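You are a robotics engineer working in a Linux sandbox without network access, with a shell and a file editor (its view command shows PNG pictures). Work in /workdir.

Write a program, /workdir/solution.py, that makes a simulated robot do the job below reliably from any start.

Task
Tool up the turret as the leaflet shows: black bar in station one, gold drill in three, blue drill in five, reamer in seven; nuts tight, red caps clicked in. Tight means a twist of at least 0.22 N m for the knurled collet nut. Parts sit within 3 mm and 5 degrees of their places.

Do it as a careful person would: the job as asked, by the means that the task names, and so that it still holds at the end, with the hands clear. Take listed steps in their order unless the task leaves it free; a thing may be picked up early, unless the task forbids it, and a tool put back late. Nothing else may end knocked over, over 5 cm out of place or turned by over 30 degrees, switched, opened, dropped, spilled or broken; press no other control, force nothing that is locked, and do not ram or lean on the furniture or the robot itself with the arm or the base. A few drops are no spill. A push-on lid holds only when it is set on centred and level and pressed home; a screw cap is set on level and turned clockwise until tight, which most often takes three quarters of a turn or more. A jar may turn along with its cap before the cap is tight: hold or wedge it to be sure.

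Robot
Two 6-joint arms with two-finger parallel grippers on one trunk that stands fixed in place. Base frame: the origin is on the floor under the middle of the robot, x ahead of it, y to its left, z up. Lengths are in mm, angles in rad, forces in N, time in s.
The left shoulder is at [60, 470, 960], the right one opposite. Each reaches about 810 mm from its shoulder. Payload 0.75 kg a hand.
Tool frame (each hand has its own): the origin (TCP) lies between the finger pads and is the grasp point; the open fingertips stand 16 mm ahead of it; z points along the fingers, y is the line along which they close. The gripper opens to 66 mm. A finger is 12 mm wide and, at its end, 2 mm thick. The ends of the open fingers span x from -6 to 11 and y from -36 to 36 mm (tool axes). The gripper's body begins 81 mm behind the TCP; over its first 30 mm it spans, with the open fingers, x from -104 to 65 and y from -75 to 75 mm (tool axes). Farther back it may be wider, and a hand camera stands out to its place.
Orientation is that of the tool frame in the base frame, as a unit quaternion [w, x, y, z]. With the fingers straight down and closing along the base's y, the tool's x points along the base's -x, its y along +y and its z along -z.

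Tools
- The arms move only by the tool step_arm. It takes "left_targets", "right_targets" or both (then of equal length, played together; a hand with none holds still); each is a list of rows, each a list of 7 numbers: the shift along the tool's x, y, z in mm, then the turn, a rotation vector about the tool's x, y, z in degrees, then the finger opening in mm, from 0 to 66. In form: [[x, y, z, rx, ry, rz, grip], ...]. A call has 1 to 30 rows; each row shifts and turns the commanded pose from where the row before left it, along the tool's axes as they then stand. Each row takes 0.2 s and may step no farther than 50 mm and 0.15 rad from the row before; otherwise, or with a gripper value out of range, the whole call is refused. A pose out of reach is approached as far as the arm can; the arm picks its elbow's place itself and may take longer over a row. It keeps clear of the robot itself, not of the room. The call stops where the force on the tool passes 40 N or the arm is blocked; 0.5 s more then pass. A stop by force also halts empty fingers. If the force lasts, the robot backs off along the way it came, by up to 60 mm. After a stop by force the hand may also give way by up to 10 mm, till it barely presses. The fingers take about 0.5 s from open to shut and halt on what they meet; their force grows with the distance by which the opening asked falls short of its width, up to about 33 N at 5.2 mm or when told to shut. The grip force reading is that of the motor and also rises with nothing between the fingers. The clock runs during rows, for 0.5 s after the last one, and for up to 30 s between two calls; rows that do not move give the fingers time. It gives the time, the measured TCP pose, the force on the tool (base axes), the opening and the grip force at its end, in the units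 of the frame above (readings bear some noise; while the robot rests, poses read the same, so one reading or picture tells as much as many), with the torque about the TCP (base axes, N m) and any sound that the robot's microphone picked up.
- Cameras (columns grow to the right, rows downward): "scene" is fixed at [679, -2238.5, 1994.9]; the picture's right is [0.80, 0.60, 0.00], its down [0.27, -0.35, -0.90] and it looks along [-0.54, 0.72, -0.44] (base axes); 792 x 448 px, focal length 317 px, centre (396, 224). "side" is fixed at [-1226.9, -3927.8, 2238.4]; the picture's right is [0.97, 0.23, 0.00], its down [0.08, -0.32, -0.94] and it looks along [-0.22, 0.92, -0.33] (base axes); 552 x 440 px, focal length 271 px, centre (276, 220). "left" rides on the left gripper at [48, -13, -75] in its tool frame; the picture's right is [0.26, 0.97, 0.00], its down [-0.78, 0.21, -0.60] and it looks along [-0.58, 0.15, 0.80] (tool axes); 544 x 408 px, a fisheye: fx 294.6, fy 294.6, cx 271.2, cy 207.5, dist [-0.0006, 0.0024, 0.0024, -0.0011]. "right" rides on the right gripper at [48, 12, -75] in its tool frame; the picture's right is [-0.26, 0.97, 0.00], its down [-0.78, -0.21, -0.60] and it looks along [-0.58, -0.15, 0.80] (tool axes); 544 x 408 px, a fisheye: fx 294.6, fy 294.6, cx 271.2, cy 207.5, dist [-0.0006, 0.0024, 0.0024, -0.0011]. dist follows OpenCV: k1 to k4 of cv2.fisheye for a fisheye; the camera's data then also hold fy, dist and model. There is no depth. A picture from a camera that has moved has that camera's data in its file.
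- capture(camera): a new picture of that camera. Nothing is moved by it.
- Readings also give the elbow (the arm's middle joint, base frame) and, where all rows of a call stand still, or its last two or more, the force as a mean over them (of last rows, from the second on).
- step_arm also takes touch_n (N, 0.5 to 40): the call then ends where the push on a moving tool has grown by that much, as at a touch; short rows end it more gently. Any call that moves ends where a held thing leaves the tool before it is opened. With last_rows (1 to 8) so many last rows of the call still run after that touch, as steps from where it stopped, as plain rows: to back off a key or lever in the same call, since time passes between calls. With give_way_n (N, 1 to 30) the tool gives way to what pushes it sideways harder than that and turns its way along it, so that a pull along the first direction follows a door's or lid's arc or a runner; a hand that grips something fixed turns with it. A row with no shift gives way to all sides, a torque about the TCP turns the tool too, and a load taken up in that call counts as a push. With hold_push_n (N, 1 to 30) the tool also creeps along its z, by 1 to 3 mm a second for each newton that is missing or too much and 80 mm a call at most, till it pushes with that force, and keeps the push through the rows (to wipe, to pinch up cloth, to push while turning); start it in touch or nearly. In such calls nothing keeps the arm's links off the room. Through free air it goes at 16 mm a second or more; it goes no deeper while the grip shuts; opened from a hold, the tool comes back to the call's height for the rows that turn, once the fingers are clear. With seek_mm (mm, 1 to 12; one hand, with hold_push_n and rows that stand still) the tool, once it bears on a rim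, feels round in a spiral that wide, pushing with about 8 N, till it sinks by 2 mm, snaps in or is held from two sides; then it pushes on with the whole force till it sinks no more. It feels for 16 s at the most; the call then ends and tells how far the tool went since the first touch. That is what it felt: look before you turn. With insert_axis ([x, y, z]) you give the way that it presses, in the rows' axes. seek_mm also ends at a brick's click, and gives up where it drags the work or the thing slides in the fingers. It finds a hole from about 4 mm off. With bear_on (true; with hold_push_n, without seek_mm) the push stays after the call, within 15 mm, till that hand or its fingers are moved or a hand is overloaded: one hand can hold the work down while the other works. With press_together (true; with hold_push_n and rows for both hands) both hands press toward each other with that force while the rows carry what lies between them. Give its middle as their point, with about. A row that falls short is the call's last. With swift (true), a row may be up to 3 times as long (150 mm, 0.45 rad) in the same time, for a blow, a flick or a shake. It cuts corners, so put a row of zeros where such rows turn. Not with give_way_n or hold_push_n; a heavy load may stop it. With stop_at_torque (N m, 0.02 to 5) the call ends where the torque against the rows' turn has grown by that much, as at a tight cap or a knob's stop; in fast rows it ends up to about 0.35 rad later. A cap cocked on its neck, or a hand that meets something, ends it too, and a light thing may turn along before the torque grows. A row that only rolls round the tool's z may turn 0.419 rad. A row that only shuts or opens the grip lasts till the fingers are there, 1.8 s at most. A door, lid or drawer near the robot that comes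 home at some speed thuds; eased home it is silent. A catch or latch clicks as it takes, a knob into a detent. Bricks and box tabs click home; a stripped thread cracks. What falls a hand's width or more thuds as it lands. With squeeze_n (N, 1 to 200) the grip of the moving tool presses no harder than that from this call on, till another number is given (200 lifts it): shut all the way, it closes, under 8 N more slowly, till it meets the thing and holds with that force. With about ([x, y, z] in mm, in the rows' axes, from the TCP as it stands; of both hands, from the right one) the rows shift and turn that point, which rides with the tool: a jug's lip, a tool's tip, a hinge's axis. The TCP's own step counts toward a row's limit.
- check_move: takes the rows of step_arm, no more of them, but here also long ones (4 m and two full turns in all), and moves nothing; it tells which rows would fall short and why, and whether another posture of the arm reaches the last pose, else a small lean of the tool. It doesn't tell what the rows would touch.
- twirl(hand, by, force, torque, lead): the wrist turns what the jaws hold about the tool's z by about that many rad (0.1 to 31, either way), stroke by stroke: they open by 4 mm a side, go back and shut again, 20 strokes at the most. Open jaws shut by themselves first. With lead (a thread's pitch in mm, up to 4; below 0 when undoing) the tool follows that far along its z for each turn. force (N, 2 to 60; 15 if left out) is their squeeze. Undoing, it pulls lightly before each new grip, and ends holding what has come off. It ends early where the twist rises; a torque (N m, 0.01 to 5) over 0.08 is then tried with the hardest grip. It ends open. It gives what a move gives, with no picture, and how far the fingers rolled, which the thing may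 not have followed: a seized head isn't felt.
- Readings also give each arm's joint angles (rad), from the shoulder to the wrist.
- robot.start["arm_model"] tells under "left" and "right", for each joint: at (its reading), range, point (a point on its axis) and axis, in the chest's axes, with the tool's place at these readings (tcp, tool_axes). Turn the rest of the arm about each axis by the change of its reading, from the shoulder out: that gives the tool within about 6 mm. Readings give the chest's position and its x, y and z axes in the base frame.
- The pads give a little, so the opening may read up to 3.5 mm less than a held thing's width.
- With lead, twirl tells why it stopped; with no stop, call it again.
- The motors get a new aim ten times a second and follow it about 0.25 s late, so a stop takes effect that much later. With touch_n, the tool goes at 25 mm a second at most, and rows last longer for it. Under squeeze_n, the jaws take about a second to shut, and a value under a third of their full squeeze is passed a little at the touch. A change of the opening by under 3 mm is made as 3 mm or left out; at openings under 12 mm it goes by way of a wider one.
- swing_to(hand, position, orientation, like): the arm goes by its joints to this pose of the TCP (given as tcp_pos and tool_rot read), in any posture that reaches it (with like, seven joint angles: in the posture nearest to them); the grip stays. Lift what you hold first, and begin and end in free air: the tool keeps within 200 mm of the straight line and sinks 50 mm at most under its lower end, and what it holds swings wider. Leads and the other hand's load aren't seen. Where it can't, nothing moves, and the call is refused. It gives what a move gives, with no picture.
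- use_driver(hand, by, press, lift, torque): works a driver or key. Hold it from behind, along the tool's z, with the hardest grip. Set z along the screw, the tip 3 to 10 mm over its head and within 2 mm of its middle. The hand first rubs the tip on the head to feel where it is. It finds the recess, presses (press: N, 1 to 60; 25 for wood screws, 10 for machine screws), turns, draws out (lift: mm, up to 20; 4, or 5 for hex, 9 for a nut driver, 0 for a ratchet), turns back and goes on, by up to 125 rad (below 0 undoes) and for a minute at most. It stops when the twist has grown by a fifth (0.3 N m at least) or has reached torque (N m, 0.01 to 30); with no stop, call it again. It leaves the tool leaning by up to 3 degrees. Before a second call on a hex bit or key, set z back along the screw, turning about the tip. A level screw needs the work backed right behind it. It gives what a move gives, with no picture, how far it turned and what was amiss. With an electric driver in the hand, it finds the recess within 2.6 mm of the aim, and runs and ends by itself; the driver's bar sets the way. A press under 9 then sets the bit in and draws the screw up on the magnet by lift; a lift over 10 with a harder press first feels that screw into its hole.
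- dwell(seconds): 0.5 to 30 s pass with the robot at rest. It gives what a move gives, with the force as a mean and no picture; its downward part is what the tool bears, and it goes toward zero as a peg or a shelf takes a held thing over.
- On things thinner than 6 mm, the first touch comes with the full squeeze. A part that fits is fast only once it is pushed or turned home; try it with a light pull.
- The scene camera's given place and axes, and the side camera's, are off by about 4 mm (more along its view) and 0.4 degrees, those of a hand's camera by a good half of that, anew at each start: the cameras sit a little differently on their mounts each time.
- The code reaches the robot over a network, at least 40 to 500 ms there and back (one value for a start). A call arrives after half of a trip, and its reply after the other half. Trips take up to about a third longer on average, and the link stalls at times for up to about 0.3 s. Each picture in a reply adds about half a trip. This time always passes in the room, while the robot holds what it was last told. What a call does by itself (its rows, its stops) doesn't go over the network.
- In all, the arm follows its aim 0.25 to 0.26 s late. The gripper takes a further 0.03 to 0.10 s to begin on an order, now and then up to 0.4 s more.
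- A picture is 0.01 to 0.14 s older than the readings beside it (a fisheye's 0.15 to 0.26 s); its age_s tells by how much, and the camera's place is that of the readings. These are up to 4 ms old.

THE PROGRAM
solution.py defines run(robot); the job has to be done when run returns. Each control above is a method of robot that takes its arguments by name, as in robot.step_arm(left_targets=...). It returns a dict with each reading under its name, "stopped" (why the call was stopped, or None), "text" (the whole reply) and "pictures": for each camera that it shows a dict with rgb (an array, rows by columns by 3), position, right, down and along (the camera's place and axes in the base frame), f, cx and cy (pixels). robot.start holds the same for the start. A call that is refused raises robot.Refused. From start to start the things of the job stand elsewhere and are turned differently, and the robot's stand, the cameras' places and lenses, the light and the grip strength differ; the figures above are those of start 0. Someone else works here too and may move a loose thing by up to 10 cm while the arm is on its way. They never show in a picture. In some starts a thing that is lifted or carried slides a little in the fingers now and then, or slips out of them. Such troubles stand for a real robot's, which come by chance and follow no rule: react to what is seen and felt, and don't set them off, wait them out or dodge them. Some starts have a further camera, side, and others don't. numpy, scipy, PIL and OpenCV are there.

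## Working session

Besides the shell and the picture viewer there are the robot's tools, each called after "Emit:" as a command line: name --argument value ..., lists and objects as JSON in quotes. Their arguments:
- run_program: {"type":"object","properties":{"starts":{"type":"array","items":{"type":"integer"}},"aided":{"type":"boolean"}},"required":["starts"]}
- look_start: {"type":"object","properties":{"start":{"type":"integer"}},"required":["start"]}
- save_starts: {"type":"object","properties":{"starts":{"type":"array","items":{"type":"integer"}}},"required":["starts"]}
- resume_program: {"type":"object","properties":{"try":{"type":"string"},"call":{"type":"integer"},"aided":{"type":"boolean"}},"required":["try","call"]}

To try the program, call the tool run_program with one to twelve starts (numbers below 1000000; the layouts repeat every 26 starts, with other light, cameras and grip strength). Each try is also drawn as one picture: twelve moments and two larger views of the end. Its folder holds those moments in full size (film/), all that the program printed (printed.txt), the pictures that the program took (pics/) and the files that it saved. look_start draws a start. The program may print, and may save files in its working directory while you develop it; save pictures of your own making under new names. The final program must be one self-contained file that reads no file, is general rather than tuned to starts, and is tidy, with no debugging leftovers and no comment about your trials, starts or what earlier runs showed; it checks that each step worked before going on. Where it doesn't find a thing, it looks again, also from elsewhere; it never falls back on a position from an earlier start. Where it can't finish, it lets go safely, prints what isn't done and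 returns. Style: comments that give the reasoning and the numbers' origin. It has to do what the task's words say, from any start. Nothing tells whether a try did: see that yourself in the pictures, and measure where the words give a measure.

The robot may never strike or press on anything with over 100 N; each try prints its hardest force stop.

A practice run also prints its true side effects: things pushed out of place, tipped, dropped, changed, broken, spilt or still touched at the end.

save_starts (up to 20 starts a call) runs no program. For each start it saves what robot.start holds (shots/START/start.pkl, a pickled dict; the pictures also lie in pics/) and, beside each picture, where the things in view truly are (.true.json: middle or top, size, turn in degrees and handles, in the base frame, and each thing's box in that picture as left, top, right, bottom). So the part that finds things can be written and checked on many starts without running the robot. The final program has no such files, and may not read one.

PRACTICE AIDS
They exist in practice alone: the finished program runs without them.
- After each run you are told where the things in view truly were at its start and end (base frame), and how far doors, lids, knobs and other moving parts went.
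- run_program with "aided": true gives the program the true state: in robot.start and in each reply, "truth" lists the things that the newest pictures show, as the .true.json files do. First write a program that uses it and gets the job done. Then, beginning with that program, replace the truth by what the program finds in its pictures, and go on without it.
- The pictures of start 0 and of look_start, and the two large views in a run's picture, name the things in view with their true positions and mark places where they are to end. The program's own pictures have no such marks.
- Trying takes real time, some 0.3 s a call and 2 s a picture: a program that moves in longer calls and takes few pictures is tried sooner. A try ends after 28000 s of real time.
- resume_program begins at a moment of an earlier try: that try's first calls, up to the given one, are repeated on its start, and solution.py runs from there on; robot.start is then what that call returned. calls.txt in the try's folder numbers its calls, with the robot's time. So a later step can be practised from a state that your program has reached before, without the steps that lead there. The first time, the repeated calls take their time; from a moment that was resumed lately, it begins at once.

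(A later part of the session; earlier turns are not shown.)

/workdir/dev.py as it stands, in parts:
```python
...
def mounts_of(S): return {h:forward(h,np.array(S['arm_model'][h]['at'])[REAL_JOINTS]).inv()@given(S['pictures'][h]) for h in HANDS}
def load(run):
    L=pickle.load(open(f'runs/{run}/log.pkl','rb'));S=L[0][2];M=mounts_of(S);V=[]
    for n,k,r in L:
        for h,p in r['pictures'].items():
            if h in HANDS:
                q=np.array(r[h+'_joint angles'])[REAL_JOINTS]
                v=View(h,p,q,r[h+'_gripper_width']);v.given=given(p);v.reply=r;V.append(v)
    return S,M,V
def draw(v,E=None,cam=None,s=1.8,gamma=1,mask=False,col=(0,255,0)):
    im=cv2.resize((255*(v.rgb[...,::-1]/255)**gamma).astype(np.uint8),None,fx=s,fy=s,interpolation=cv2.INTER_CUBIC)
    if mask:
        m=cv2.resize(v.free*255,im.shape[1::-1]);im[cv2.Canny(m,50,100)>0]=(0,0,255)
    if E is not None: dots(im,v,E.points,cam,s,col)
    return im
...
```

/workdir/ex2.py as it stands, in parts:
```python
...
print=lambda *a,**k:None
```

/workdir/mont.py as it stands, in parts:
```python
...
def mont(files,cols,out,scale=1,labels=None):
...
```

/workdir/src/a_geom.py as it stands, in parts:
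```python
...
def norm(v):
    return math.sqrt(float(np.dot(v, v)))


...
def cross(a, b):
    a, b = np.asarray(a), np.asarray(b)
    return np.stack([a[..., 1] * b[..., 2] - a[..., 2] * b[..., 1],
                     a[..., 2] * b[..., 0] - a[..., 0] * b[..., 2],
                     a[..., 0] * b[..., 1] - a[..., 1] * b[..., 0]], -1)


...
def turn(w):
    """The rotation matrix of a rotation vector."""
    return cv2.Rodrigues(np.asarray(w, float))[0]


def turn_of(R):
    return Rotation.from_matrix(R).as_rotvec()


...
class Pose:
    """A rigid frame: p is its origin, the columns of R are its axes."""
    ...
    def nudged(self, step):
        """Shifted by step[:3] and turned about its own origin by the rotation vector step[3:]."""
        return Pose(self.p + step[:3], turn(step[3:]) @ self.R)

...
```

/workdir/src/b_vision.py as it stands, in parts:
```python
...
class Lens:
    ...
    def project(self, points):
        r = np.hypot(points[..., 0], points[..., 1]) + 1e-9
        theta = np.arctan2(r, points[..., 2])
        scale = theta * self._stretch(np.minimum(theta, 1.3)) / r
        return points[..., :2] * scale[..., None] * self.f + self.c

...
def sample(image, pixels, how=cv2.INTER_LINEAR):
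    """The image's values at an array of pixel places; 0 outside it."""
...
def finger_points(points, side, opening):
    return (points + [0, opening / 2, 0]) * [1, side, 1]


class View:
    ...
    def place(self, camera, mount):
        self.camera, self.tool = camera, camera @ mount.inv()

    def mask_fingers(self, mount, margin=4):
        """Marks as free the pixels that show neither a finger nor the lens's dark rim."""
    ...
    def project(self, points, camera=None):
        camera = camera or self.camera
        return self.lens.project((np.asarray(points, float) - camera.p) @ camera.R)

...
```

```bash
cd /workdir && cat src/b_vision.py src/c_bench.py
```

```text
# ------------------------------------------------------------------------------------ camera
class Lens:
    """OpenCV's fisheye model, in the camera's own axes (right, down, along)."""

    def __init__(self, picture):
        self.f = np.array([picture["f"], picture.get("fy", picture["f"])], float)
        self.c = np.array([picture["cx"], picture["cy"]], float)
        self.k = [float(k) for k in picture["dist"]]
        self.height, self.width = picture["rgb"].shape[:2]

    def _stretch(self, theta):
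        t, k = theta * theta, self.k
        return 1 + t * (k[0] + t * (k[1] + t * (k[2] + t * k[3])))

    def project(self, points):
        r = np.hypot(points[..., 0], points[..., 1]) + 1e-9
        theta = np.arctan2(r, points[..., 2])
        scale = theta * self._stretch(np.minimum(theta, 1.3)) / r
        return points[..., :2] * scale[..., None] * self.f + self.c

    def rays(self, pixels):
        d = (np.asarray(pixels, float) - self.c) / self.f
        bent = np.hypot(d[..., 0], d[..., 1]) + 1e-9
        theta = bent / self._stretch(bent / self._stretch(bent))
        return np.concatenate([d * (np.sin(theta) / bent)[..., None], np.cos(theta)[..., None]], -1)


def sample(image, pixels, how=cv2.INTER_LINEAR):
    """The image's values at an array of pixel places; 0 outside it."""
    places = np.ascontiguousarray(pixels, np.float32).reshape(-1, 2)
    count = len(places)
    padded = np.zeros((count // 1024 + 1, 1024, 2), np.float32)
    padded.reshape(-1, 2)[:count] = np.clip(places, -1e4, 1e4)
    values = cv2.remap(image, padded, None, how).reshape(padded.size // 2, -1)[:count]
    return values.reshape(pixels.shape[:-1] + image.shape[2:])


# One finger as two convex pieces, the blade and the knuckle, in tool axes with y counted outward
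# from the jaw. Triangulated from the hand cameras' pictures, with the opening as the base line.
FINGER_PIECES = [
    np.array([(0, 0, 15), (9.5, 0, 15), (0, 1.5, 15), (9.5, 1.5, 15), (-22, 7, -58), (-22, 20, -58),
              (18, 5.5, -44), (18, 20, -44), (13.5, 11, -14), (18, 7, -75), (-14, 7, -75)], float),
    np.array([(x, y, z) for y in (6, 23) for x, z in
              ((17, -44), (23, -47), (27, -52), (27.5, -57), (25, -62), (22, -80), (0, -80), (0, -50))], float)]
# Edges of a finger that stand out against what lies behind: its end and the back of its blade.
FINGER_EDGES = [(np.array([1.0, 0.0, 14.5]), np.array([8.5, 0.0, 15.0])),
                (np.array([-0.6, 0.3, 12.0]), np.array([-17.3, 5.3, -37.0]))]


def finger_points(points, side, opening):
    return (points + [0, opening / 2, 0]) * [1, side, 1]


class View:
    """A hand camera's picture, with the camera's true pose as well as it is known."""

    def __init__(self, hand, picture, q, opening):
        self.hand, self.q, self.opening = hand, q, opening
        self.lens = Lens(picture)
        self.rgb = np.ascontiguousarray(picture["rgb"][..., :3], np.uint8)
        self.camera = self.tool = self.free = None
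        self.doubt = np.eye(6)  # covariance of the camera's pose
        self.anchored = False

    @property
    def image(self):
        return smoothed(self)

    def place(self, camera, mount):
        self.camera, self.tool = camera, camera @ mount.inv()

    def mask_fingers(self, mount, margin=4):
        """Marks as free the pixels that show neither a finger nor the lens's dark rim."""
        lens = self.lens
        free = np.zeros((lens.height, lens.width), np.uint8)
        cv2.circle(free, (round(lens.c[0]), round(lens.c[1])), round(1.04 * lens.f[0]), 1, -1)
        share = np.linspace(0, 1, 7)[:, None, None, None]
        for side in (-1, 1):
            for piece in FINGER_PIECES:
                corners = mount.inv()(finger_points(piece, side, self.opening))
                # Straight edges bow in a fisheye, so points along them go into the outline too.
                cloud = (corners[:, None] * share + corners[None] * (1 - share)).reshape(-1, 3)
                cv2.fillConvexPoly(free, cv2.convexHull(np.round(lens.project(cloud)).astype(np.int32)), 0)
        disc = cv2.getStructuringElement(cv2.MORPH_ELLIPSE, (2 * margin + 1, 2 * margin + 1))
        self.free = cv2.erode(free, disc, borderValue=0)

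    def project(self, points, camera=None):
        camera = camera or self.camera
        return self.lens.project((np.asarray(points, float) - camera.p) @ camera.R)

    def shows(self, points):
        return sample(self.free, self.project(points), cv2.INTER_NEAREST) > 0

    def on_level(self, pixels, z):
        rays = self.lens.rays(pixels) @ self.camera.R.T
        return self.camera.p + rays * ((z - self.camera.p[2]) / np.minimum(rays[..., 2], -1e-3))[..., None]


@lru_cache(maxsize=24)
def smoothed(view):
    """The picture without its grain. The root curve keeps edges between dark things in play."""
    return cv2.GaussianBlur(np.float32(255 * (np.arange(256) / 255) ** 0.75)[view.rgb], (0, 0), 0.7)


# ------------------------------------------------------------------------------ edge fitting
class Edges:
    """Points on a model's edges.

    way is the edge's direction; side leads from the edge into the darker surface, and is zero
    where either side may be the darker one.
    """

    def __init__(self, points, way, side=None):
        self.points, self.way = np.asarray(points, float), np.asarray(way, float)
        self.side = np.zeros_like(self.points) if side is None else np.asarray(side, float)

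    def __len__(self):
        return len(self.points)

    def __getitem__(self, keep):
        return Edges(self.points[keep], self.way[keep], self.side[keep])

    def moved(self, pose):
        return Edges(pose(self.points), self.way @ pose.R.T, self.side @ pose.R.T)

    @staticmethod
    def joined(many):
        return Edges(*(np.vstack([np.zeros((0, 3))] + [getattr(e, name) for e in many])
                       for name in ("points", "way", "side")))

    @staticmethod
    def line(a, b, spacing, side=(0, 0, 0)):
        a, b = np.asarray(a, float), np.asarray(b, float)
        n = max(2, round(norm(b - a) / spacing))
        share = (np.arange(n)[:, None] + 0.5) / n
        return Edges(a + share * (b - a), np.tile(unit(b - a), (n, 1)), np.tile(side, (n, 1)))

    @staticmethod
    def circle(centre, radius, count, dark_inside=0, axis=UP):
        u, v = across(axis)
        a = np.arange(count)[:, None] * 2 * math.pi / count
        out = np.cos(a) * u + np.sin(a) * v
        return Edges(centre + radius * out, np.cos(a) * v - np.sin(a) * u, -dark_inside * out)


def edge_frames(view, camera, edges):
    """Each point's pixel, the edge's normal there, and the shift along that normal for each mm."""
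    pixels = view.project(edges.points, camera)
    slope = (view.project(edges.points[:, None] + 0.05 * np.eye(3), camera) - pixels[:, None]) / 0.05
    way = np.einsum("nk,nkd->nd", edges.way, slope)
    way /= np.linalg.norm(way, axis=1)[:, None] + 1e-9
    normal = np.c_[-way[:, 1], way[:, 0]]
    return pixels, normal, np.einsum("nkd,nd->nk", slope, normal)


def find_edges(view, camera, edges, reach, masked=True):
    """Looks across each model edge for the picture's edge, up to reach pixels each way.

    Returns its offset in pixels, a weight from 0 to 1, the pixels for each mm that the point
    moves, and whether the point could be looked at.
    """
    pixels, normal, gain = edge_frames(view, camera, edges)
    steps = np.arange(-math.ceil(reach) - 2, math.ceil(reach) + 3, dtype=float)
    places = pixels[:, None] + steps[:, None] * normal[:, None]
    along = np.c_[normal[:, 1], -normal[:, 0]][:, None]
    profile = sum(sample(view.image, places + k * along) for k in (-1.0, 0.0, 1.0)) / 3
    change = (profile[:, 2:] - profile[:, :-2]) / 2
    strength = np.sqrt((change ** 2).mean(2))
    darker = np.sign((edges.side * gain).sum(1))[:, None]
    strength = np.where(darker * change.mean(2) > 0, 0, strength)
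    free = view.free if masked else np.ones_like(view.free)
    clear = sample(free, places[:, 1:-1], cv2.INTER_NEAREST) > 0
    before, middle, after = strength[:, :-2], strength[:, 1:-1], strength[:, 2:]
    peak = (middle >= before) & (middle > after) & clear[:, 1:-1]
    # The root keeps a strong stray edge from outbidding the near one.
    merit = np.where(peak, np.sqrt(middle) * np.exp(-0.5 * (steps[2:-2] / (0.7 * reach)) ** 2), 0)
    rows, best = np.arange(len(pixels)), merit.argmax(1)
    a, b, c = before[rows, best], middle[rows, best], after[rows, best]
    offset = steps[2:-2][best] + np.clip(0.5 * (a - c) / np.minimum(a - 2 * b + c, -1e-6), -0.5, 0.5)
    seen = clear[:, clear.shape[1] // 2]
    # Grain gives slopes of up to 1.5 levels a pixel; from 7.5 on an edge counts in full.
    weight = np.clip((b - 1.5) / 6, 0, 1) * (merit[rows, best] > 0) * seen
    return offset, weight, gain, seen


EDGE_NOISE = 1.0  # pixels; more than one point's scatter, as neighbours share their errors


def robust_step(rows, offset, weight, scale, prior, prior_step):
    """Least squares for rows @ step = offset with a prior, far points counting less and less.

    Returns the step, and the information matrix and vector that the edges alone give.
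    """
    step = np.zeros(rows.shape[1])
    for width in (2 * scale, scale, scale):
        w = weight / (1 + ((offset - rows @ step) / width) ** 2) ** 2 / EDGE_NOISE ** 2
        information, vector = (rows.T * w) @ rows, (rows.T * w) @ offset
        step = np.linalg.solve(information + prior, vector + prior @ prior_step)
    return step, information, vector


def agreement(offset, weight, seen):
    """The share of the points in view that lie on an edge of the picture."""
    return float((np.minimum(2 * weight, 1) * np.exp(-0.5 * (offset / 0.9) ** 2)).sum() / max(seen.sum(), 1))


def fit_camera(view, camera, doubt, edges, reaches, start=None, masked=True):
    """Moves the camera till the edges fall on those of its picture.

    Returns the pose, the edges' information about it, their agreement and how many were in view.
    """
    prior, fitted = np.linalg.inv(doubt), start or camera
    for reach in reaches:
        offset, weight, gain, seen = find_edges(view, fitted, edges, reach, masked)
        rows = -np.hstack([gain, cross(edges.points - fitted.p, gain)])
        step, information, vector = robust_step(rows, offset, weight, 0.4 * reach, prior, fitted.step_to(camera))
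        fitted = fitted.nudged(step)
    pull = vector - information @ step
    return fitted, (information, pull), agreement(offset - rows @ step, weight, seen), int(seen.sum())


# ------------------------------------------------------------------------------- the fixtures
# Measured from calibrated hand camera pictures, in the bench's frame: its origin is on the table
# under the turret's middle, and station one lies towards -x.
TURRET_TOP, TURRET_APOTHEM, STATION_CIRCLE, STATION_RADIUS = 60.0, 116.5, 83.0, 10.5
HUB_RADIUS, HUB_TOP = 33.0, 64.0
OCTAGON = [TURRET_APOTHEM / math.cos(math.pi / 8) * flat((k + 0.5) * math.pi / 4)[:2] for k in range(8)]
# name: outline, top, holes, their radius
RACKS = {
    "holder rack": (rectangle(-45.5, 116.5, 165, 327), 40.0,
                    [(x, y) for x in (-5, 76) for y in (205.5, 286.5)], 11.3),
    "small rack": (rectangle(-136, -12, -413, -165), 20.0,
                   [(x, y) for x in (-43, -105) for y in (-196, -258, -320, -382)], 11.3),
    "tool rack": (rectangle(32, 87, -385, -165), 32.0, [], 0.0)}
TOOL_SLOTS = [np.array([59.5, y, 5.0]) for y in (-192.5, -247.5, -302.5, -357.5)]


def station(number):
    """The middle of a station's mouth; they count counter-clockwise from the front."""
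    return TURRET_TOP * UP - STATION_CIRCLE * flat((number - 1) * math.pi / 4)


def fixture_solids(bench):
    return [Prism("turret", bench, OCTAGON, 0, TURRET_TOP),
            Prism("turret base", bench, rectangle(-100, 100, -100, 100), 0, 10),
            Rod("hub", bench(UP * TURRET_TOP), UP, HUB_TOP - TURRET_TOP, HUB_RADIUS)
            ] + [Prism(name, bench, rack[0], 0, rack[1]) for name, rack in RACKS.items()]


def outline(corners, z, bright_inside):
    lines = []
    for a, b in zip(corners, np.roll(corners, -1, 0)):
        way = unit([*(b - np.asarray(a)), 0])
        lines.append(Edges.line([*a, z] + 3 * way, [*b, z] - 3 * way, 6, bright_inside * cross(way, UP)))
    return Edges.joined(lines)


@lru_cache(maxsize=None)
def fixture_edges(filled):
    """The fixtures' sharp edges, without the mouths of the stations that are filled."""
    edges = [outline(OCTAGON, TURRET_TOP, 0), Edges.circle(UP * HUB_TOP, HUB_RADIUS, 36, 1)]
    edges += [Edges.circle(station(n), STATION_RADIUS, 18, 1) for n in range(1, 9) if n not in filled]
    for corners, top, holes, radius in RACKS.values():
        edges.append(outline(corners, top, 1))
        edges += [Edges.circle(np.array([*hole, top]), radius, 12, 1) for hole in holes]
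    return Edges.joined(edges)


def visible_fixture_edges(view, bench, filled, solids):
    edges = fixture_edges(tuple(sorted(filled))).moved(bench)
    eye = view.camera.p
    # The hub's near rim lies between two dark faces; only its far half is an edge of the picture.
    on_hub = np.abs(edges.points[:, 2] - bench.p[2] - HUB_TOP) < 0.5
    edges = edges[~(on_hub & (((eye - edges.points) * edges.side).sum(1) < 0))]
    edges = edges[view.shows(edges.points)]
    lifted = edges.points + 0.6 * UP
    return edges[~hidden(fixture_solids(bench), eye, lifted) & ~hidden(solids, eye, lifted, 2.0)]


def find_turret(view, top):
    """Looks for the ring of black station mouths, as it would lie on the level z = top.

    Returns the pixels of the mouths, their station numbers and the ring's middle; or None.
    """
    size = 1.5
    xs, ys = np.arange(150, 850, size), np.arange(-450, 450, size)
    grid = np.stack([*np.meshgrid(xs, ys, indexing="ij"), np.full((len(xs), len(ys)), top)], -1)
    pixels = view.project(grid)
    grey = sample(view.image, pixels).max(-1)
    free = sample(view.free, pixels, cv2.INTER_NEAREST)
    # Closing with a disc wider than a mouth gives the brightness of the steel round it.
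    around = cv2.morphologyEx(grey, cv2.MORPH_CLOSE, cv2.getStructuringElement(cv2.MORPH_ELLIPSE, (23, 23)))
    _, _, boxes, centres = cv2.connectedComponentsWithStats(((grey < 0.6 * around) & (free > 0)).astype(np.uint8))
    area = boxes[:, 4] * size ** 2 / (math.pi * STATION_RADIUS ** 2)
    fill, aspect = boxes[:, 4] / np.maximum(boxes[:, 2] * boxes[:, 3], 1), boxes[:, 2] / np.maximum(boxes[:, 3], 1)
    keep = (area > 0.5) & (area < 1.7) & (fill > 0.65) & (aspect > 0.65) & (aspect < 1.55)
    spots = np.c_[xs[0] + centres[keep, 1] * size, ys[0] + centres[keep, 0] * size] @ [1, 1j]
    ring = np.array([station(n)[:2] @ [1, 1j] for n in range(1, 9)])
    best = None
    for a in spots:
        for b in spots:
            for n in range(8):
                # Two spots taken as the next but one stations fix the ring's size and turn. The
                # camera's pose is some degrees off as yet, so both may be off too.
                scale = (b - a) / (ring[(n + 2) % 8] - ring[n])
                if not 0.85 < abs(scale) < 1.18 or abs(np.angle(scale)) > math.pi / 8:
                    continue
                middle = a - scale * ring[n]
                gaps = np.abs(middle + scale * ring[:, None] - spots)
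                hit = gaps.min(1) < 9
                merit = hit.sum() - gaps.min(1)[hit].mean() / 9
                if hit.sum() >= 5 and (best is None or merit > best[0]):
                    best = merit, spots[gaps.argmin(1)[hit]], np.flatnonzero(hit) + 1, middle
    if best is None:
        return None
    _, found, numbers, middle = best
    points = np.c_[found.real, found.imag, np.full(len(found), top)]
    return view.project(points), numbers, np.array([middle.real, middle.imag, top])


# -------------------------------------------------------------------------------- calibration
def spread(mm, degrees):
    return np.r_[np.broadcast_to(mm, 3), np.broadcast_to(degrees, 3) * DEG]


class Calibration:
    """Where hands, cameras and bench truly are, from every picture that shows the fixtures.

    The readings come from the motors. What they are off by is, to about 0.1 degrees and 0.3 mm,
    a fixed angle at each joint. Each arm thus has 18 unknowns: six joint offsets, the camera's
    place on its mount and the arm's on the trunk. The bench has four: its place and its turn.
    """

    ARM_DOUBT = np.r_[np.array([1.5, 1.0, 1.0, 4.0, 3.0, 4.0]) * DEG, spread([2, 2, 3], 0.3), spread(2.0, 0.3)]
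    BENCH_DOUBT = np.array([500, 500, 30, 0.3])
    PICTURE_DOUBT = np.diag(spread(0.5, 0.12) ** 2)  # play in the joints, steps of their encoders

    def __init__(self, mounts):
        self.given_mounts = mounts
        self.guess = np.zeros(40)
        self.x = np.zeros(40)
        self.prior = np.diag(np.r_[self.ARM_DOUBT, self.ARM_DOUBT, self.BENCH_DOUBT] ** -2.0)
        self.doubt = np.linalg.inv(self.prior)
        self.sightings = []
        self.mount_sightings = []

    def arm(self, hand):
        return self.x[18 * HANDS.index(hand):][:18]

    @property
    def bench(self):
        return Pose(self.x[36:39], about_z(self.x[39]))

    def put_bench(self, origin):
        self.x[36:39] = self.guess[36:39] = origin

    def mount(self, hand):
        return self.given_mounts[hand].nudged(self.arm(hand)[6:12])

    def trunk(self, hand):
        error = self.arm(hand)[12:]
        return Pose(error[:3]) @ Pose(np.zeros(3)).turned(turn(error[3:]), SHOULDER[hand])

    def tool(self, hand, q):
        """The tool's true pose at these joint readings."""
        return self.trunk(hand) @ forward(hand, q + self.arm(hand)[:6])

    def camera(self, hand, q):
        """The camera's true pose, and how it moves against the bench with each unknown."""
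        tool, mount, trunk = self.tool(hand, q), self.mount(hand), self.trunk(hand)
        camera = tool @ mount
        J = np.zeros((6, 40))
        own = J[:, 18 * HANDS.index(hand):][:, :18]
        own[:, :6] = jacobian(hand, q + self.arm(hand)[:6], trunk.inv()(camera.p))
        own[:3, 6:9] = own[3:, 9:12] = tool.R
        own[:, 12:] = np.eye(6)
        own[:3, 15:] = cross(np.eye(3), camera.p - SHOULDER[hand]).T
        J[:3, 36:39] = -np.eye(3)
        J[:, 39] = -np.r_[cross(UP, camera.p - self.x[36:39]), UP]
        return camera, J

    def predict(self, hand, q):
        camera, J = self.camera(hand, q)
        return camera, J @ self.doubt @ J.T + self.PICTURE_DOUBT

    def add(self, hand, q, camera, information, pull):
        """Takes in a camera pose that was fitted to the fixtures."""
        # Without its prior the fit would have ended here; a picture's own errors cap its weight.
        camera = camera.nudged(np.linalg.solve(information + np.diag(spread(30, 6) ** -2), pull))
        information = information @ np.linalg.inv(np.eye(6) + self.PICTURE_DOUBT @ information)
        self.sightings.append((hand, q, self.bench.inv() @ camera, information))
        # The first pictures were taken from all over; of the later ones the newest are enough.
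        del self.sightings[40:-60]
        self.solve(4 if len(self.sightings) < 8 else 1)

    def add_mount(self, hand, mount, information):
        """Takes in a place of the camera that was fitted to the fingers."""
        floor = np.diag(spread(0.4, 0.3) ** 2)
        information = information @ np.linalg.inv(np.eye(6) + floor @ information)
        self.mount_sightings.append((hand, mount, information))
        self.solve(1)

    def solve(self, rounds):
        for _ in range(rounds):
            A, b = self.prior.copy(), self.prior @ (self.guess - self.x)
            bench = self.bench
            for hand, q, seen, information in self.sightings:
                camera, J = self.camera(hand, q)
                miss = camera.step_to(bench @ seen)
                # A picture that was fitted wrongly must not drag the others along.
                weight = 1.0 if len(self.sightings) < 8 else 1 / (1 + miss @ information @ miss / 25)
                A += weight * J.T @ information @ J
                b += weight * J.T @ information @ miss
            for hand, mount, information in self.mount_sightings:
                at = slice(18 * HANDS.index(hand) + 6, 18 * HANDS.index(hand) + 12)
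                A[at, at] += information
                b[at] += information @ self.mount(hand).step_to(mount)
            self.doubt = np.linalg.inv(A)
            self.x = self.x + self.doubt @ b

    def joints(self, hand, tool):
        """The joint readings at which the tool truly has this pose; None if it is too far."""
        q = inverse(hand, self.trunk(hand).inv() @ tool)
        return None if q is None else q - self.arm(hand)[:6]
```

```bash
cd /workdir && cat dev.py base.py build.py mont.py tab.py
```

```text
import glob,pickle,sys,time,json
for f in sorted(glob.glob('/workdir/src/*.py')): exec(compile(open(f).read(),f,'exec'))
from mont import mont
np.set_printoptions(precision=2,suppress=True,linewidth=200)
def given(p): return Pose(p['position'],Rotation.from_matrix(np.array([p['right'],p['down'],p['along']]).T).as_matrix())
def mounts_of(S): return {h:forward(h,np.array(S['arm_model'][h]['at'])[REAL_JOINTS]).inv()@given(S['pictures'][h]) for h in HANDS}
def load(run):
    L=pickle.load(open(f'runs/{run}/log.pkl','rb'));S=L[0][2];M=mounts_of(S);V=[]
    for n,k,r in L:
        for h,p in r['pictures'].items():
            if h in HANDS:
                q=np.array(r[h+'_joint angles'])[REAL_JOINTS]
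                v=View(h,p,q,r[h+'_gripper_width']);v.given=given(p);v.reply=r;V.append(v)
    return S,M,V
def draw(v,E=None,cam=None,s=1.8,gamma=1,mask=False,col=(0,255,0)):
    im=cv2.resize((255*(v.rgb[...,::-1]/255)**gamma).astype(np.uint8),None,fx=s,fy=s,interpolation=cv2.INTER_CUBIC)
    if mask:
        m=cv2.resize(v.free*255,im.shape[1::-1]);im[cv2.Canny(m,50,100)>0]=(0,0,255)
    if E is not None: dots(im,v,E.points,cam,s,col)
    return im
def dots(im,v,X,cam=None,s=1.8,col=(0,255,0)):
    for u in (v.project(X,cam)+.5)*s-.5:
        if np.abs(u).max()<5000: cv2.circle(im,(int(round(u[0]*8)),int(round(u[1]*8))),6,col,-1,cv2.LINE_AA,3)
import numpy as np, cv2, pickle, math
from scipy.spatial.transform import Rotation as Rot
np.set_printoptions(precision=2,suppress=True,linewidth=200)
def q2R(q): return Rot.from_quat([q[1],q[2],q[3],q[0]]).as_matrix()
def R2q(R):
    q=Rot.from_matrix(R).as_quat(); return [q[3],q[0],q[1],q[2]]
def rv(v): return Rot.from_rotvec(v).as_matrix()
def lg(R): return Rot.from_matrix(R).as_rotvec()
def Rz(a): return rv([0,0,math.radians(a)])
def Ry(a): return rv([0,math.radians(a),0])
def Rx(a): return rv([math.radians(a),0,0])
def rz(a): c,s=math.cos(a),math.sin(a); return np.array([[c,-s,0],[s,c,0],[0,0,1]])
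def ry(a): c,s=math.cos(a),math.sin(a); return np.array([[c,0,s],[0,1,0],[-s,0,c]])
DOWN=np.diag([-1.,1,-1])
SG={'left':-1,'right':1}
def shoulder(h): return np.array([60,-470.*SG[h],960])
def fk(h,q):
    if len(q)==7: q=[q[i] for i in (0,1,3,4,5,6)]
    s=SG[h];R=rz(s*q[0])@ry(q[1]);p=shoulder(h)+R@[59.6,0,300]
    R=R@ry(q[2]);p=p+R@[0,0,300];R=R@rz(s*q[3])@ry(q[4])@rz(s*q[5])
    return p+R@[0,0,199.7],R
def ik(h,p,R):
    s=SG[h];w=np.array(p)-R[:,2]*199.7-shoulder(h);d=np.linalg.norm(w);L=math.hypot(59.6,300);a=math.atan2(59.6,300)
    c=(d*d-L*L-300**2)/(2*L*300)
    if abs(c)>1: return None
    e=math.acos(c);q1=math.atan2(w[1],w[0]);q2=math.atan2(math.hypot(w[0],w[1]),w[2])-math.atan2(300*math.sin(e),L+300*math.cos(e))-a
    q3=e+a;M=(rz(q1)@ry(q2+q3)).T@R
    return np.array([s*q1,q2,q3,s*math.atan2(M[1,2],M[0,2]),math.acos(np.clip(M[2,2],-1,1)),s*math.atan2(M[2,1],-M[2,0])])
def ok(h,p,R):
    q=ik(h,p,R)
    return q is not None and q[2]>0.45 and q[1]<1.18 and 0.25<q[4]<2.15 and abs(q[5])<3 and abs(q[3])<2.5
def ori(az,lean,roll=0): return Rz(az)@Ry(-lean)@DOWN@Rz(roll)
class Ex:
    def __init__(s,robot):
        s.r=robot; s.last=robot.start; s.log=[('start',{},robot.start)]; s.grip={'left':66,'right':66}
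        s.cmd={h:s.pose(h) for h in SG}
    def pose(s,h): return np.array(s.last[h+'_tcp_pos']),q2R(s.last[h+'_tool_rot'])
    def rows(s,h,p,R,grip=None,step=40,astep=0.14):
        p0,R0=s.cmd[h]
        w=lg(R0.T@R); d=np.array(p)-p0
        n=int(max(1,np.ceil(np.linalg.norm(d)/step),np.ceil(np.linalg.norm(w)/astep)))
        if grip is not None: s.grip[h]=grip
        out=[]
        for i in range(n):
            Ri=R0@rv(w*i/n)
            out.append(list(Ri.T@d/n)+list(np.degrees(w/n))+[s.grip[h]])
        s.cmd[h]=(np.array(p,float),R)
        return [[float(v) for v in r] for r in out]
    def call(s,name,**k):
        s.last=getattr(s.r,name)(**k)
        s.log.append((name,k,s.last))
        return s.last
    def show(s,h,tag=''):
        r=s.last;p,R=s.cmd[h];p1,R1=s.pose(h)
        print(tag,h,p,'err',p1-p,np.degrees(lg(R1@R.T)),r['stopped'],'F',r[h+'_contact_force'],'t',r['time'],'w',r[h+'_gripper_width'],r[h+'_joint angles'])
    def go(s,h,p,R,grip=None,step=40,hold=0,**k):
        rows=s.rows(h,p,R,grip,step)+[[0,0,0,0,0,0,s.grip[h]]]*hold
        for i in range(0,len(rows),30):
            r=s.call('step_arm',**{h+'_targets':rows[i:i+30]},**k)
        s.show(h,'go')
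        return r
    def cap(s,h):
        r=s.r.capture(camera=h); s.log.append(('capture',{'camera':h},dict(s.last,**r))); return r
    def save(s): pickle.dump(s.log,open('log.pkl','wb'))
import glob,sys
def source(extra=()):
    return ''.join(open(f).read() for f in sorted(glob.glob('/workdir/src/*.py'))+list(extra))
if __name__=='__main__':
    open('/workdir/solution.py','w').write(source(sys.argv[1:]))
import sys,cv2,numpy as np
def mont(files,cols,out,scale=1,labels=None):
    ims=[cv2.imread(f) if isinstance(f,str) else f for f in files]
    h=max(i.shape[0] for i in ims);w=max(i.shape[1] for i in ims)
    rows=(len(ims)+cols-1)//cols
    M=np.zeros((rows*h,cols*w,3),np.uint8)
    for k,i in enumerate(ims):
        i=i.copy()
        lab=labels[k] if labels else (files[k][-32:] if isinstance(files[k],str) else '')
        cv2.putText(i,lab,(3,12),0,0.4,(0,255,255),1)
        M[k//cols*h:k//cols*h+i.shape[0],k%cols*w:k%cols*w+i.shape[1]]=i
    if scale!=1: M=cv2.resize(M,None,fx=scale,fy=scale,interpolation=cv2.INTER_CUBIC if scale>1 else cv2.INTER_AREA)
    cv2.imwrite(out,M)
if __name__=='__main__':
    mont(sys.argv[4:],int(sys.argv[2]),sys.argv[1],float(sys.argv[3]))
import json,glob
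for s in range(26):
    T={}
    for f in glob.glob(f'shots/{s}/pics/*.true.json'):
        for t in json.load(open(f))['things']:
            T[(t['name'],tuple(t['centre']))]=t
    print('---',s,len(T))
    for k in sorted(T):
        t=T[k]
        print('   %-20s %s yaw %4d tilt %3d z %s %s'%(t['name'],[int(v) for v in t['centre']],t['yaw'],t['tilt'],[int(v) for v in t['foot_top_z']],{a:b for a,b in t.items() if a not in('name','centre','yaw','tilt','foot_top_z','size','box')} or ''))
```

View /workdir/start0/pics/000_scene.png

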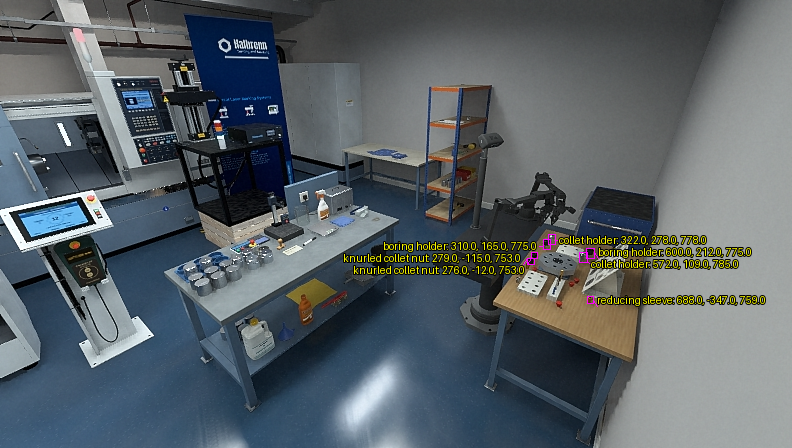

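```bash
cd /workdir && cat ex1.py ex2.py && ls v runs/007_start0 && python3 -c "
from dev import *
S,M,V=load('007_start0')
print(len(V)); print(S.keys()); print(S['truth'] if 'truth' in S else '')
mont([v.rgb[...,::-1].copy() for v in V[::4]],4,'v/a.png',0.75)
" | cut -c1-1500
```

```text
def run(robot):
    e=Ex(robot)
    rng=np.random.default_rng(1)
    th=robot.start['truth']
    th=[t for v in (th.values() if isinstance(th,dict) else [th]) for t in v]
    d=[t for t in th if t['name']=='twist drill'][0]['centre']
    T=np.array([d[0]-60,d[1]+200,790.])
    print(T)
    park={'left':np.array([280,480,1020.]),'right':np.array([280,-480,1020.])}
    for h in SG: e.go(h,park[h],DOWN)
    for h in ('right','left'):
        n=0
        while n<22:
            p=T+[rng.uniform(-170,90),rng.uniform(-200,200),rng.uniform(95,260)]
            az=math.degrees(math.atan2(*(p-shoulder(h))[1::-1]))+rng.uniform(-50,50)
            R=ori(az,rng.uniform(-10,45),rng.uniform(-40,40) if n%4 else rng.uniform(-110,110))
            if not ok(h,p,R) or p[1]<T[1]-150 and p[2]<920: continue
            c=p+R@[48,0,-75];v=R.T@(T-c);v/=np.linalg.norm(v)
            if v@[-0.35,0,0.937]<0.95: continue
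            if min((p+R@[x,y,-85])[2] for x in (-104,65) for y in (-75,75))<890: continue
            e.go(h,p,R,hold=3);e.cap(h);n+=1
        e.go(h,park[h],DOWN)
    e.save()
def run(robot):
    e=Ex(robot)
    for h in SG:
        e.go(h,np.array([400,-330.*SG[h],1150]),ori(0,65),hold=2)
    for w in (66,46,30,12,0):
        for h in SG:
            e.go(h,*e.cmd[h],grip=w,hold=5); e.cap(h)
    e.save()
import builtins
print=lambda *a,**k:None
runs/007_start0:
calls.txt
film
film.png
log.pkl
pics
printed.txt
solution.py

v:
a.png
46
dict_keys(['stopped', 'text', 'time', 'left_tcp_pos', 'left_tool_rot', 'left_contact_force', 'left_moment', 'left_gripper_width', 'left_grip_force', 'left_joint angles', 'left_elbow', 'right_tcp_pos', 'right_tool_rot', 'right_contact_force', 'right_moment', 'right_gripper_width', 'right_grip_force', 'right_joint angles', 'right_elbow', 'chest position', 'chest axes', 'truth', 'pictures', 'arm_model'])
[{'name': 'boring holder', 'centre': [600.0, 212.0, 775.0], 'size': [46.0, 46.0, 70.0], 'yaw': -49.0, 'tilt': 0, 'foot_top_z': [740.0, 810.0]}, {'name': 'reducing sleeve', 'centre': [688.0, -347.0, 759.0], 'size': [30.0, 30.0, 39.0], 'yaw': 176.0, 'tilt': 0, 'foot_top_z': [740.0, 779.0]}, {'name': 'boring holder', 'centre': [310.0, 165.0, 775.0], 'size': [46.0, 46.0, 70.0], 'yaw': 46.0, 'tilt': 0, 'foot_top_z': [740.0, 810.0]}, {'name': 'reducing sleeve', 'centre': [286.0, -203.0, 759.0], 'size': [30.0, 30.0, 39.0], 'yaw': -85.0, 'tilt': 0, 'foot_top_z': [740.0, 779.0]}, {'name': 'collet holder', 'centre': [322.0, 278.0, 778.0], 'size': [46.0, 46.0, 76.0], 'yaw': 54.0, 'tilt': 0, 'foot_top_z': [740.0, 816.0]}, {'name': 'spring collet', 'centre': [284.0, -406.0, 759.0], 'size': [24.0, 24.0, 38.0], 'yaw': -131.0, 'tilt': 0, 'foot_top_z': [740.0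, 778.0]}, {'name': 'collet holder', 'centre': [572.0, 109.0, 785.0], 'size': [46.0, 46.0, 76.0], 'yaw': 149.0, 'tilt': 3, 'foot_top_z': [746.0, 825.0]}, {'name': 'spring collet', 'centre': [279.0, -319.0, 759.0], 'size': [24.0, 24.0, 38.0], 'yaw': -157.0, 'tilt': 0, 'foot_top_z': [740.0, 778.0]}, {'name': 'twist drill', 'centre': [505.0, -272.0, 801.0], 'size': [12.0, 12.0, 112.0], 'yaw': -90.0, 'tilt': 0, 'foot_top_z': [745.0, 857.0]}, {'name': 'boring bar', 'centre': [505.0, -327.0, 794.0], 'size': [12.0, 12.0, 98.0], 'yaw': -90.0, 'tilt': 0, 'foot_top_z': [745.0, 843.0]}, {'name': 'reamer', 'centre': [505.0, -382.0, 796.0], 'size': [1
```

View /workdir/v/a.png

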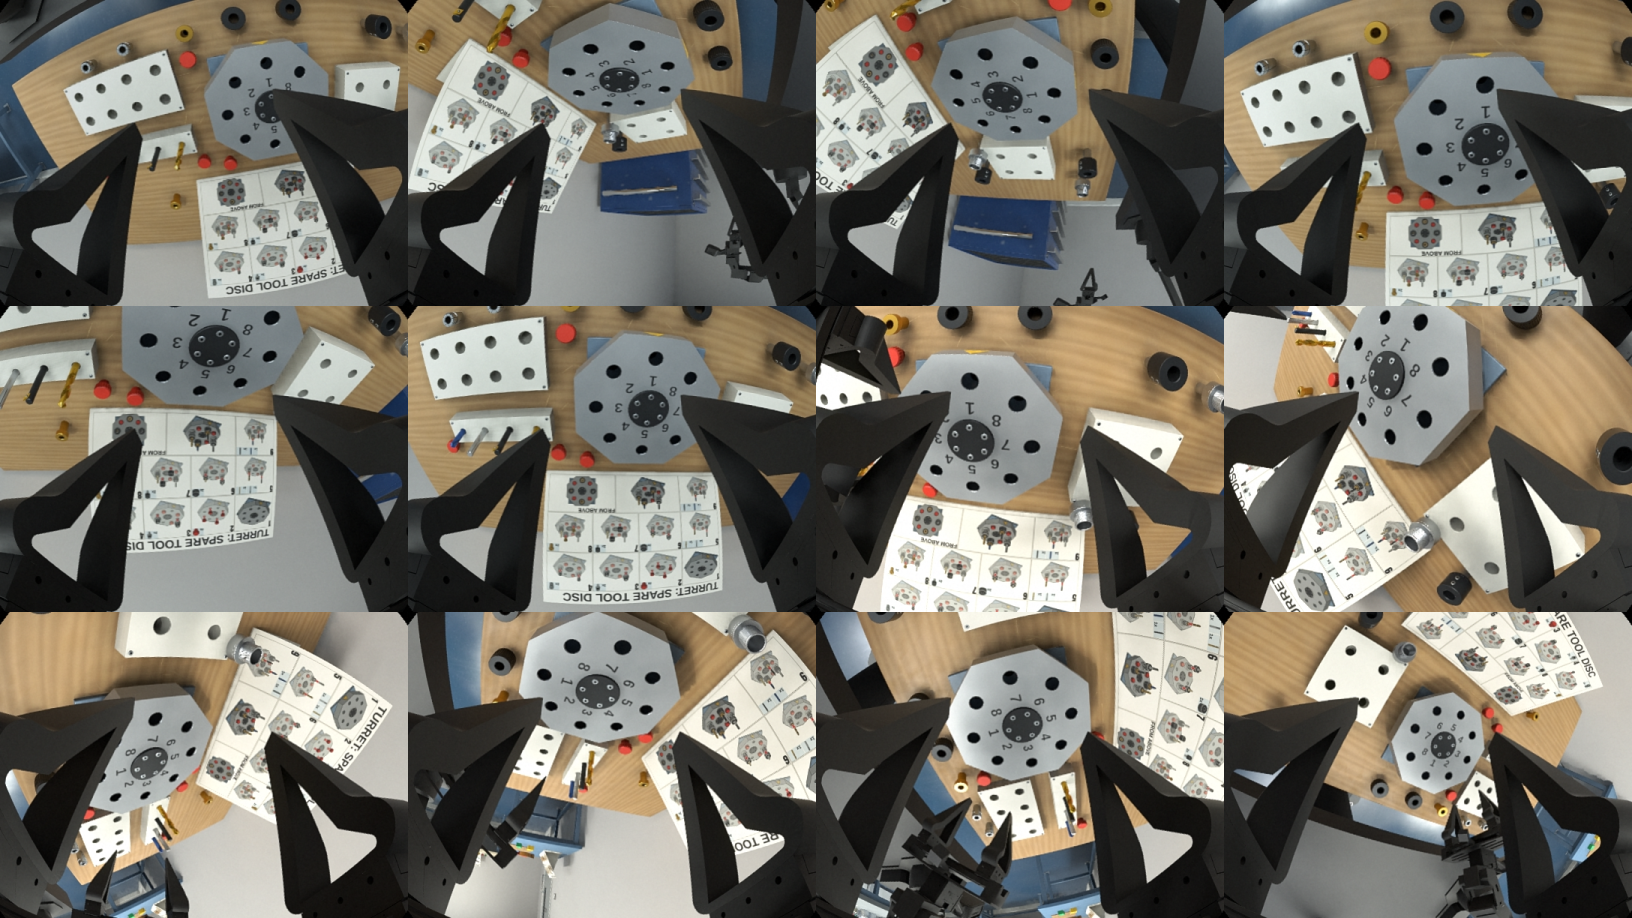

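```bash
cd /workdir && cat > t1.py <<'E'
from dev import *
ims=[]
for run in ('008_start0',):
    S,M,V=load(run)
    for v in [V[2],V[3],V[6],V[7]]:
        m=M[v.hand]
        v.place(v.given,m); v.mask_fingers(m,0)
        ims.append(draw(v,s=1.5,gamma=0.45,mask=True))
        print(v.hand,v.opening,m.p)
mont(ims,2,'v/a.png')
E
python3 t1.py
```

```text
left 66.0 [ 47.79 -12.22 -74.19]
right 66.0 [ 48.71  12.42 -74.41]
left 30.0 [ 47.79 -12.22 -74.19]
right 30.0 [ 48.71  12.42 -74.41]
```

View /workdir/v/a.png

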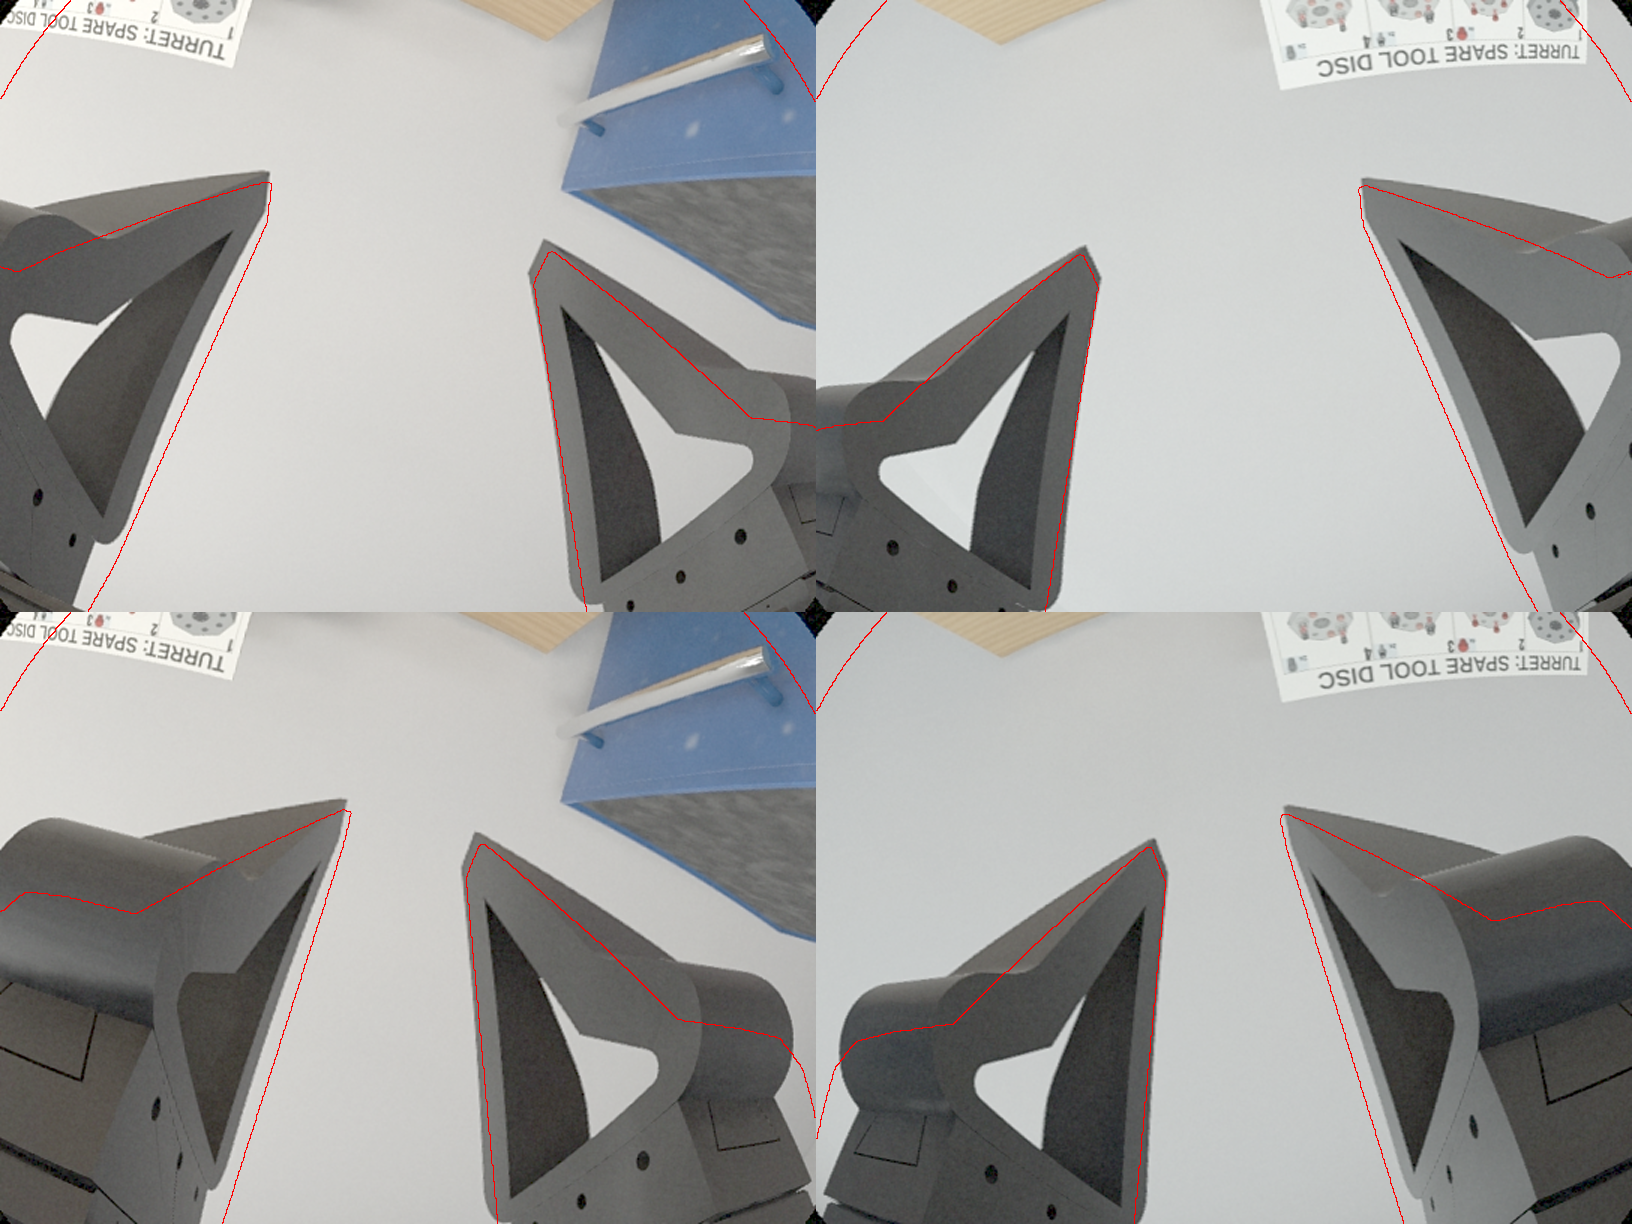

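```bash
cd /workdir && cat > fing.py <<'E'
from dev import *
from scipy.optimize import least_squares
# silhouettes
D=[];cams=[]
Ms={h:[] for h in HANDS}
for s in range(26):
    S=pickle.load(open(f'shots/{s}/start.pkl','rb'));M=mounts_of(S)
    for h in HANDS: Ms[h].append(np.r_[M[h].p,turn_of(M[h].R)])
NOM={}
for h in HANDS:
    a=np.array(Ms[h]);print(h,np.round(a.mean(0),4).tolist(),a.std(0)*[1,1,1,57,57,57]);NOM[h]=Pose(a.mean(0)[:3],turn(a.mean(0)[3:]));print(np.round(NOM[h].R.T,4).tolist())
pickle.dump({h:(NOM[h].p,NOM[h].R) for h in HANDS},open('nom.pkl','wb'))
for s in (0,3,8):
    S,M,V=load(f'008_start{s}')
    for v in V[2:]:
        if v.opening<5: continue
        g=cv2.GaussianBlur(v.rgb.max(2).astype(np.float32),(0,0),0.6)
        wall=np.percentile(g,75)
        dark=(g<0.55*wall).astype(np.uint8)
        v.place(NOM[v.hand],NOM[v.hand]);v.mask_fingers(NOM[v.hand],0)
        near=cv2.dilate(1-v.free,np.ones((1,1)))
        n,lab=cv2.connectedComponents(cv2.morphologyEx(dark,cv2.MORPH_OPEN,np.ones((3,3))))
        bright=cv2.dilate((g>0.8*wall).astype(np.uint8),np.ones((5,5)))
        seeds=v.project(np.array([finger_points(np.array([5,4,-10.]),sd,v.opening) for sd in (-1,1)])).astype(int)
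        m=np.isin(lab,[lab[y,x] for x,y in seeds if lab[y,x]>0]).astype(np.uint8)
        m[-3:]=1;m[200:,:2]=1;m[200:,-2:]=1
        cs,_=cv2.findContours(m,cv2.RETR_EXTERNAL,cv2.CHAIN_APPROX_NONE)
        P=np.vstack([c[:,0] for c in cs])
        P=P[(bright[P[:,1],P[:,0]]>0)&(P[:,1]<350)&(P[:,0]>6)&(P[:,0]<537)&(np.linalg.norm(P-v.lens.c,axis=1)<290)][::2].astype(float)
        gx,gy=cv2.Sobel(g,5,1,0),cv2.Sobel(g,5,0,1)
        G=np.c_[sample(gx,P),sample(gy,P)];G/=np.linalg.norm(G,axis=1)[:,None]+1e-9
        t=np.arange(-2,2.1,.25);pr=np.hypot(sample(gx,P[:,None]+t[:,None]*G[:,None]),sample(gy,P[:,None]+t[:,None]*G[:,None]))**3
        P=P+G*((pr*t).sum(1)/pr.sum(1))[:,None]
        key=(s,v.hand)
        if key not in cams: cams.append(key)
        D.append((v,cams.index(key),v.lens.rays(P)))
def pieces(x):
    b=x[:27].reshape(9,3)
    cx,cz,r,y0,y1=x[27:32]
    k=np.array([(cx+r*math.cos(a),y,cz+r*math.sin(a)) for y in (y0,y1) for a in np.radians([-30,0,20,40,60,80,100,130])]+[(x[32],y,-80) for y in (y0,x[33])]+[(0,y,-80) for y in (y0,y1)])
    return [b,k]
x0=np.r_[np.array([(0,0,15),(9.5,0,15),(9.5,1.5,15),(-22,7,-58),(-22,20,-58),(20,5.5,-44),(22,20,-44),(16,11,-14),(12.5,6,2)],float).ravel(),19,-56,12,6,24,25,30,np.zeros(6*len(cams))]
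def res(x):
    out=[]
    pc=pieces(x)
    for v,c,rays in D:
        mt=NOM[v.hand].nudged(x[34+6*c:40+6*c]*[1,1,1,DEG,DEG,DEG]).inv()
        ds=[]
        for sd in (-1,1):
            for p in pc:
                X=mt(finger_points(p,sd,v.opening));u=X[:,:2]/np.maximum(X[:,2:],1)
                hi=cv2.convexHull(u.astype(np.float32),returnPoints=False)[:,0];H=X[hi]
                N=cross(np.roll(H,-1,0),H);N/=np.linalg.norm(N,axis=1)[:,None]+1e-9
                ds.append((rays@N.T).max(1))
        out.append(np.min(ds,0)*295)
    out.append((x[:34]-x0[:34])/3);out.append((x[34:].reshape(-1,6)/[2,2,2.5,.25,.25,.25]).ravel()*3)
    return np.concatenate(out)
x=x0
for fs in (8,2,0.7):
    x=least_squares(res,x,loss='cauchy',f_scale=fs,max_nfev=12,diff_step=None).x
    print(fs,np.median(np.abs(res(x))))
print(x[:27].reshape(9,3));print(x[27:34]);print(x[34:].reshape(-1,6))
pickle.dump((x,cams),open('fing.pkl','wb'))
FINGER_PIECES[:]=pieces(x)
ims=[]
for v,c,_ in [D[0],D[3],D[12],D[23]]:
    m=NOM[v.hand].nudged(x[34+6*c:40+6*c]*[1,1,1,DEG,DEG,DEG]);v.mask_fingers(m,0);ims.append(draw(v,s=1.3,gamma=0.45,mask=True))
mont(ims,2,'v/a.png')
E
time python3 fing.py
```

```text
left [47.7545, -12.6186, -74.1681, -0.5441, -0.4189, 1.2628] [0.42 0.42 0.15 0.05 0.05 0.05]
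[[0.2572, 0.9664, 0.0005], [-0.7751, 0.2066, -0.5972], [-0.5772, 0.1532, 0.8021]]
right [47.7273, 12.6523, -74.7672, -0.4485, -0.5833, 1.7593] [0.91 0.76 0.15 0.05 0.05 0.05]
[[-0.2563, 0.9666, 0.0002], [-0.7752, -0.2055, -0.5973], [-0.5773, -0.1533, 0.802]]
8 0.2943006750829733
2 0.1632215406103134
0.7 0.15157921663364707
[[  0.94  -0.02  13.25]
 [ 10.73   0.07  13.34]
 [ 10.59   1.68  13.75]
 [-25.53   7.32 -57.74]
 [-22.    20.   -58.  ]
 [ 20.     5.5  -44.  ]
 [ 22.05  27.16 -44.61]
 [ 15.99  14.26 -14.26]
 [ 12.5    6.     2.  ]]
[ 19.38 -52.55   9.99   6.35  26.7   -8.2   35.54]
[[-0.07  1.27 -5.61 -0.21  0.1  -0.11]
 [ 1.32 -1.39 -3.84 -0.09 -0.05 -0.13]
 [ 2.25  0.82 -5.35 -0.36  0.38 -0.03]
 [ 0.44 -2.24 -0.55  0.24  0.3   0.09]
 [-0.13  0.04 -3.5  -0.5  -0.01 -0.11]
 [ 1.34 -0.37 -6.73 -0.01 -0.01 -0.23]]
real	0m14.575s
user	0m18.747s
sys	0m0.267s
```

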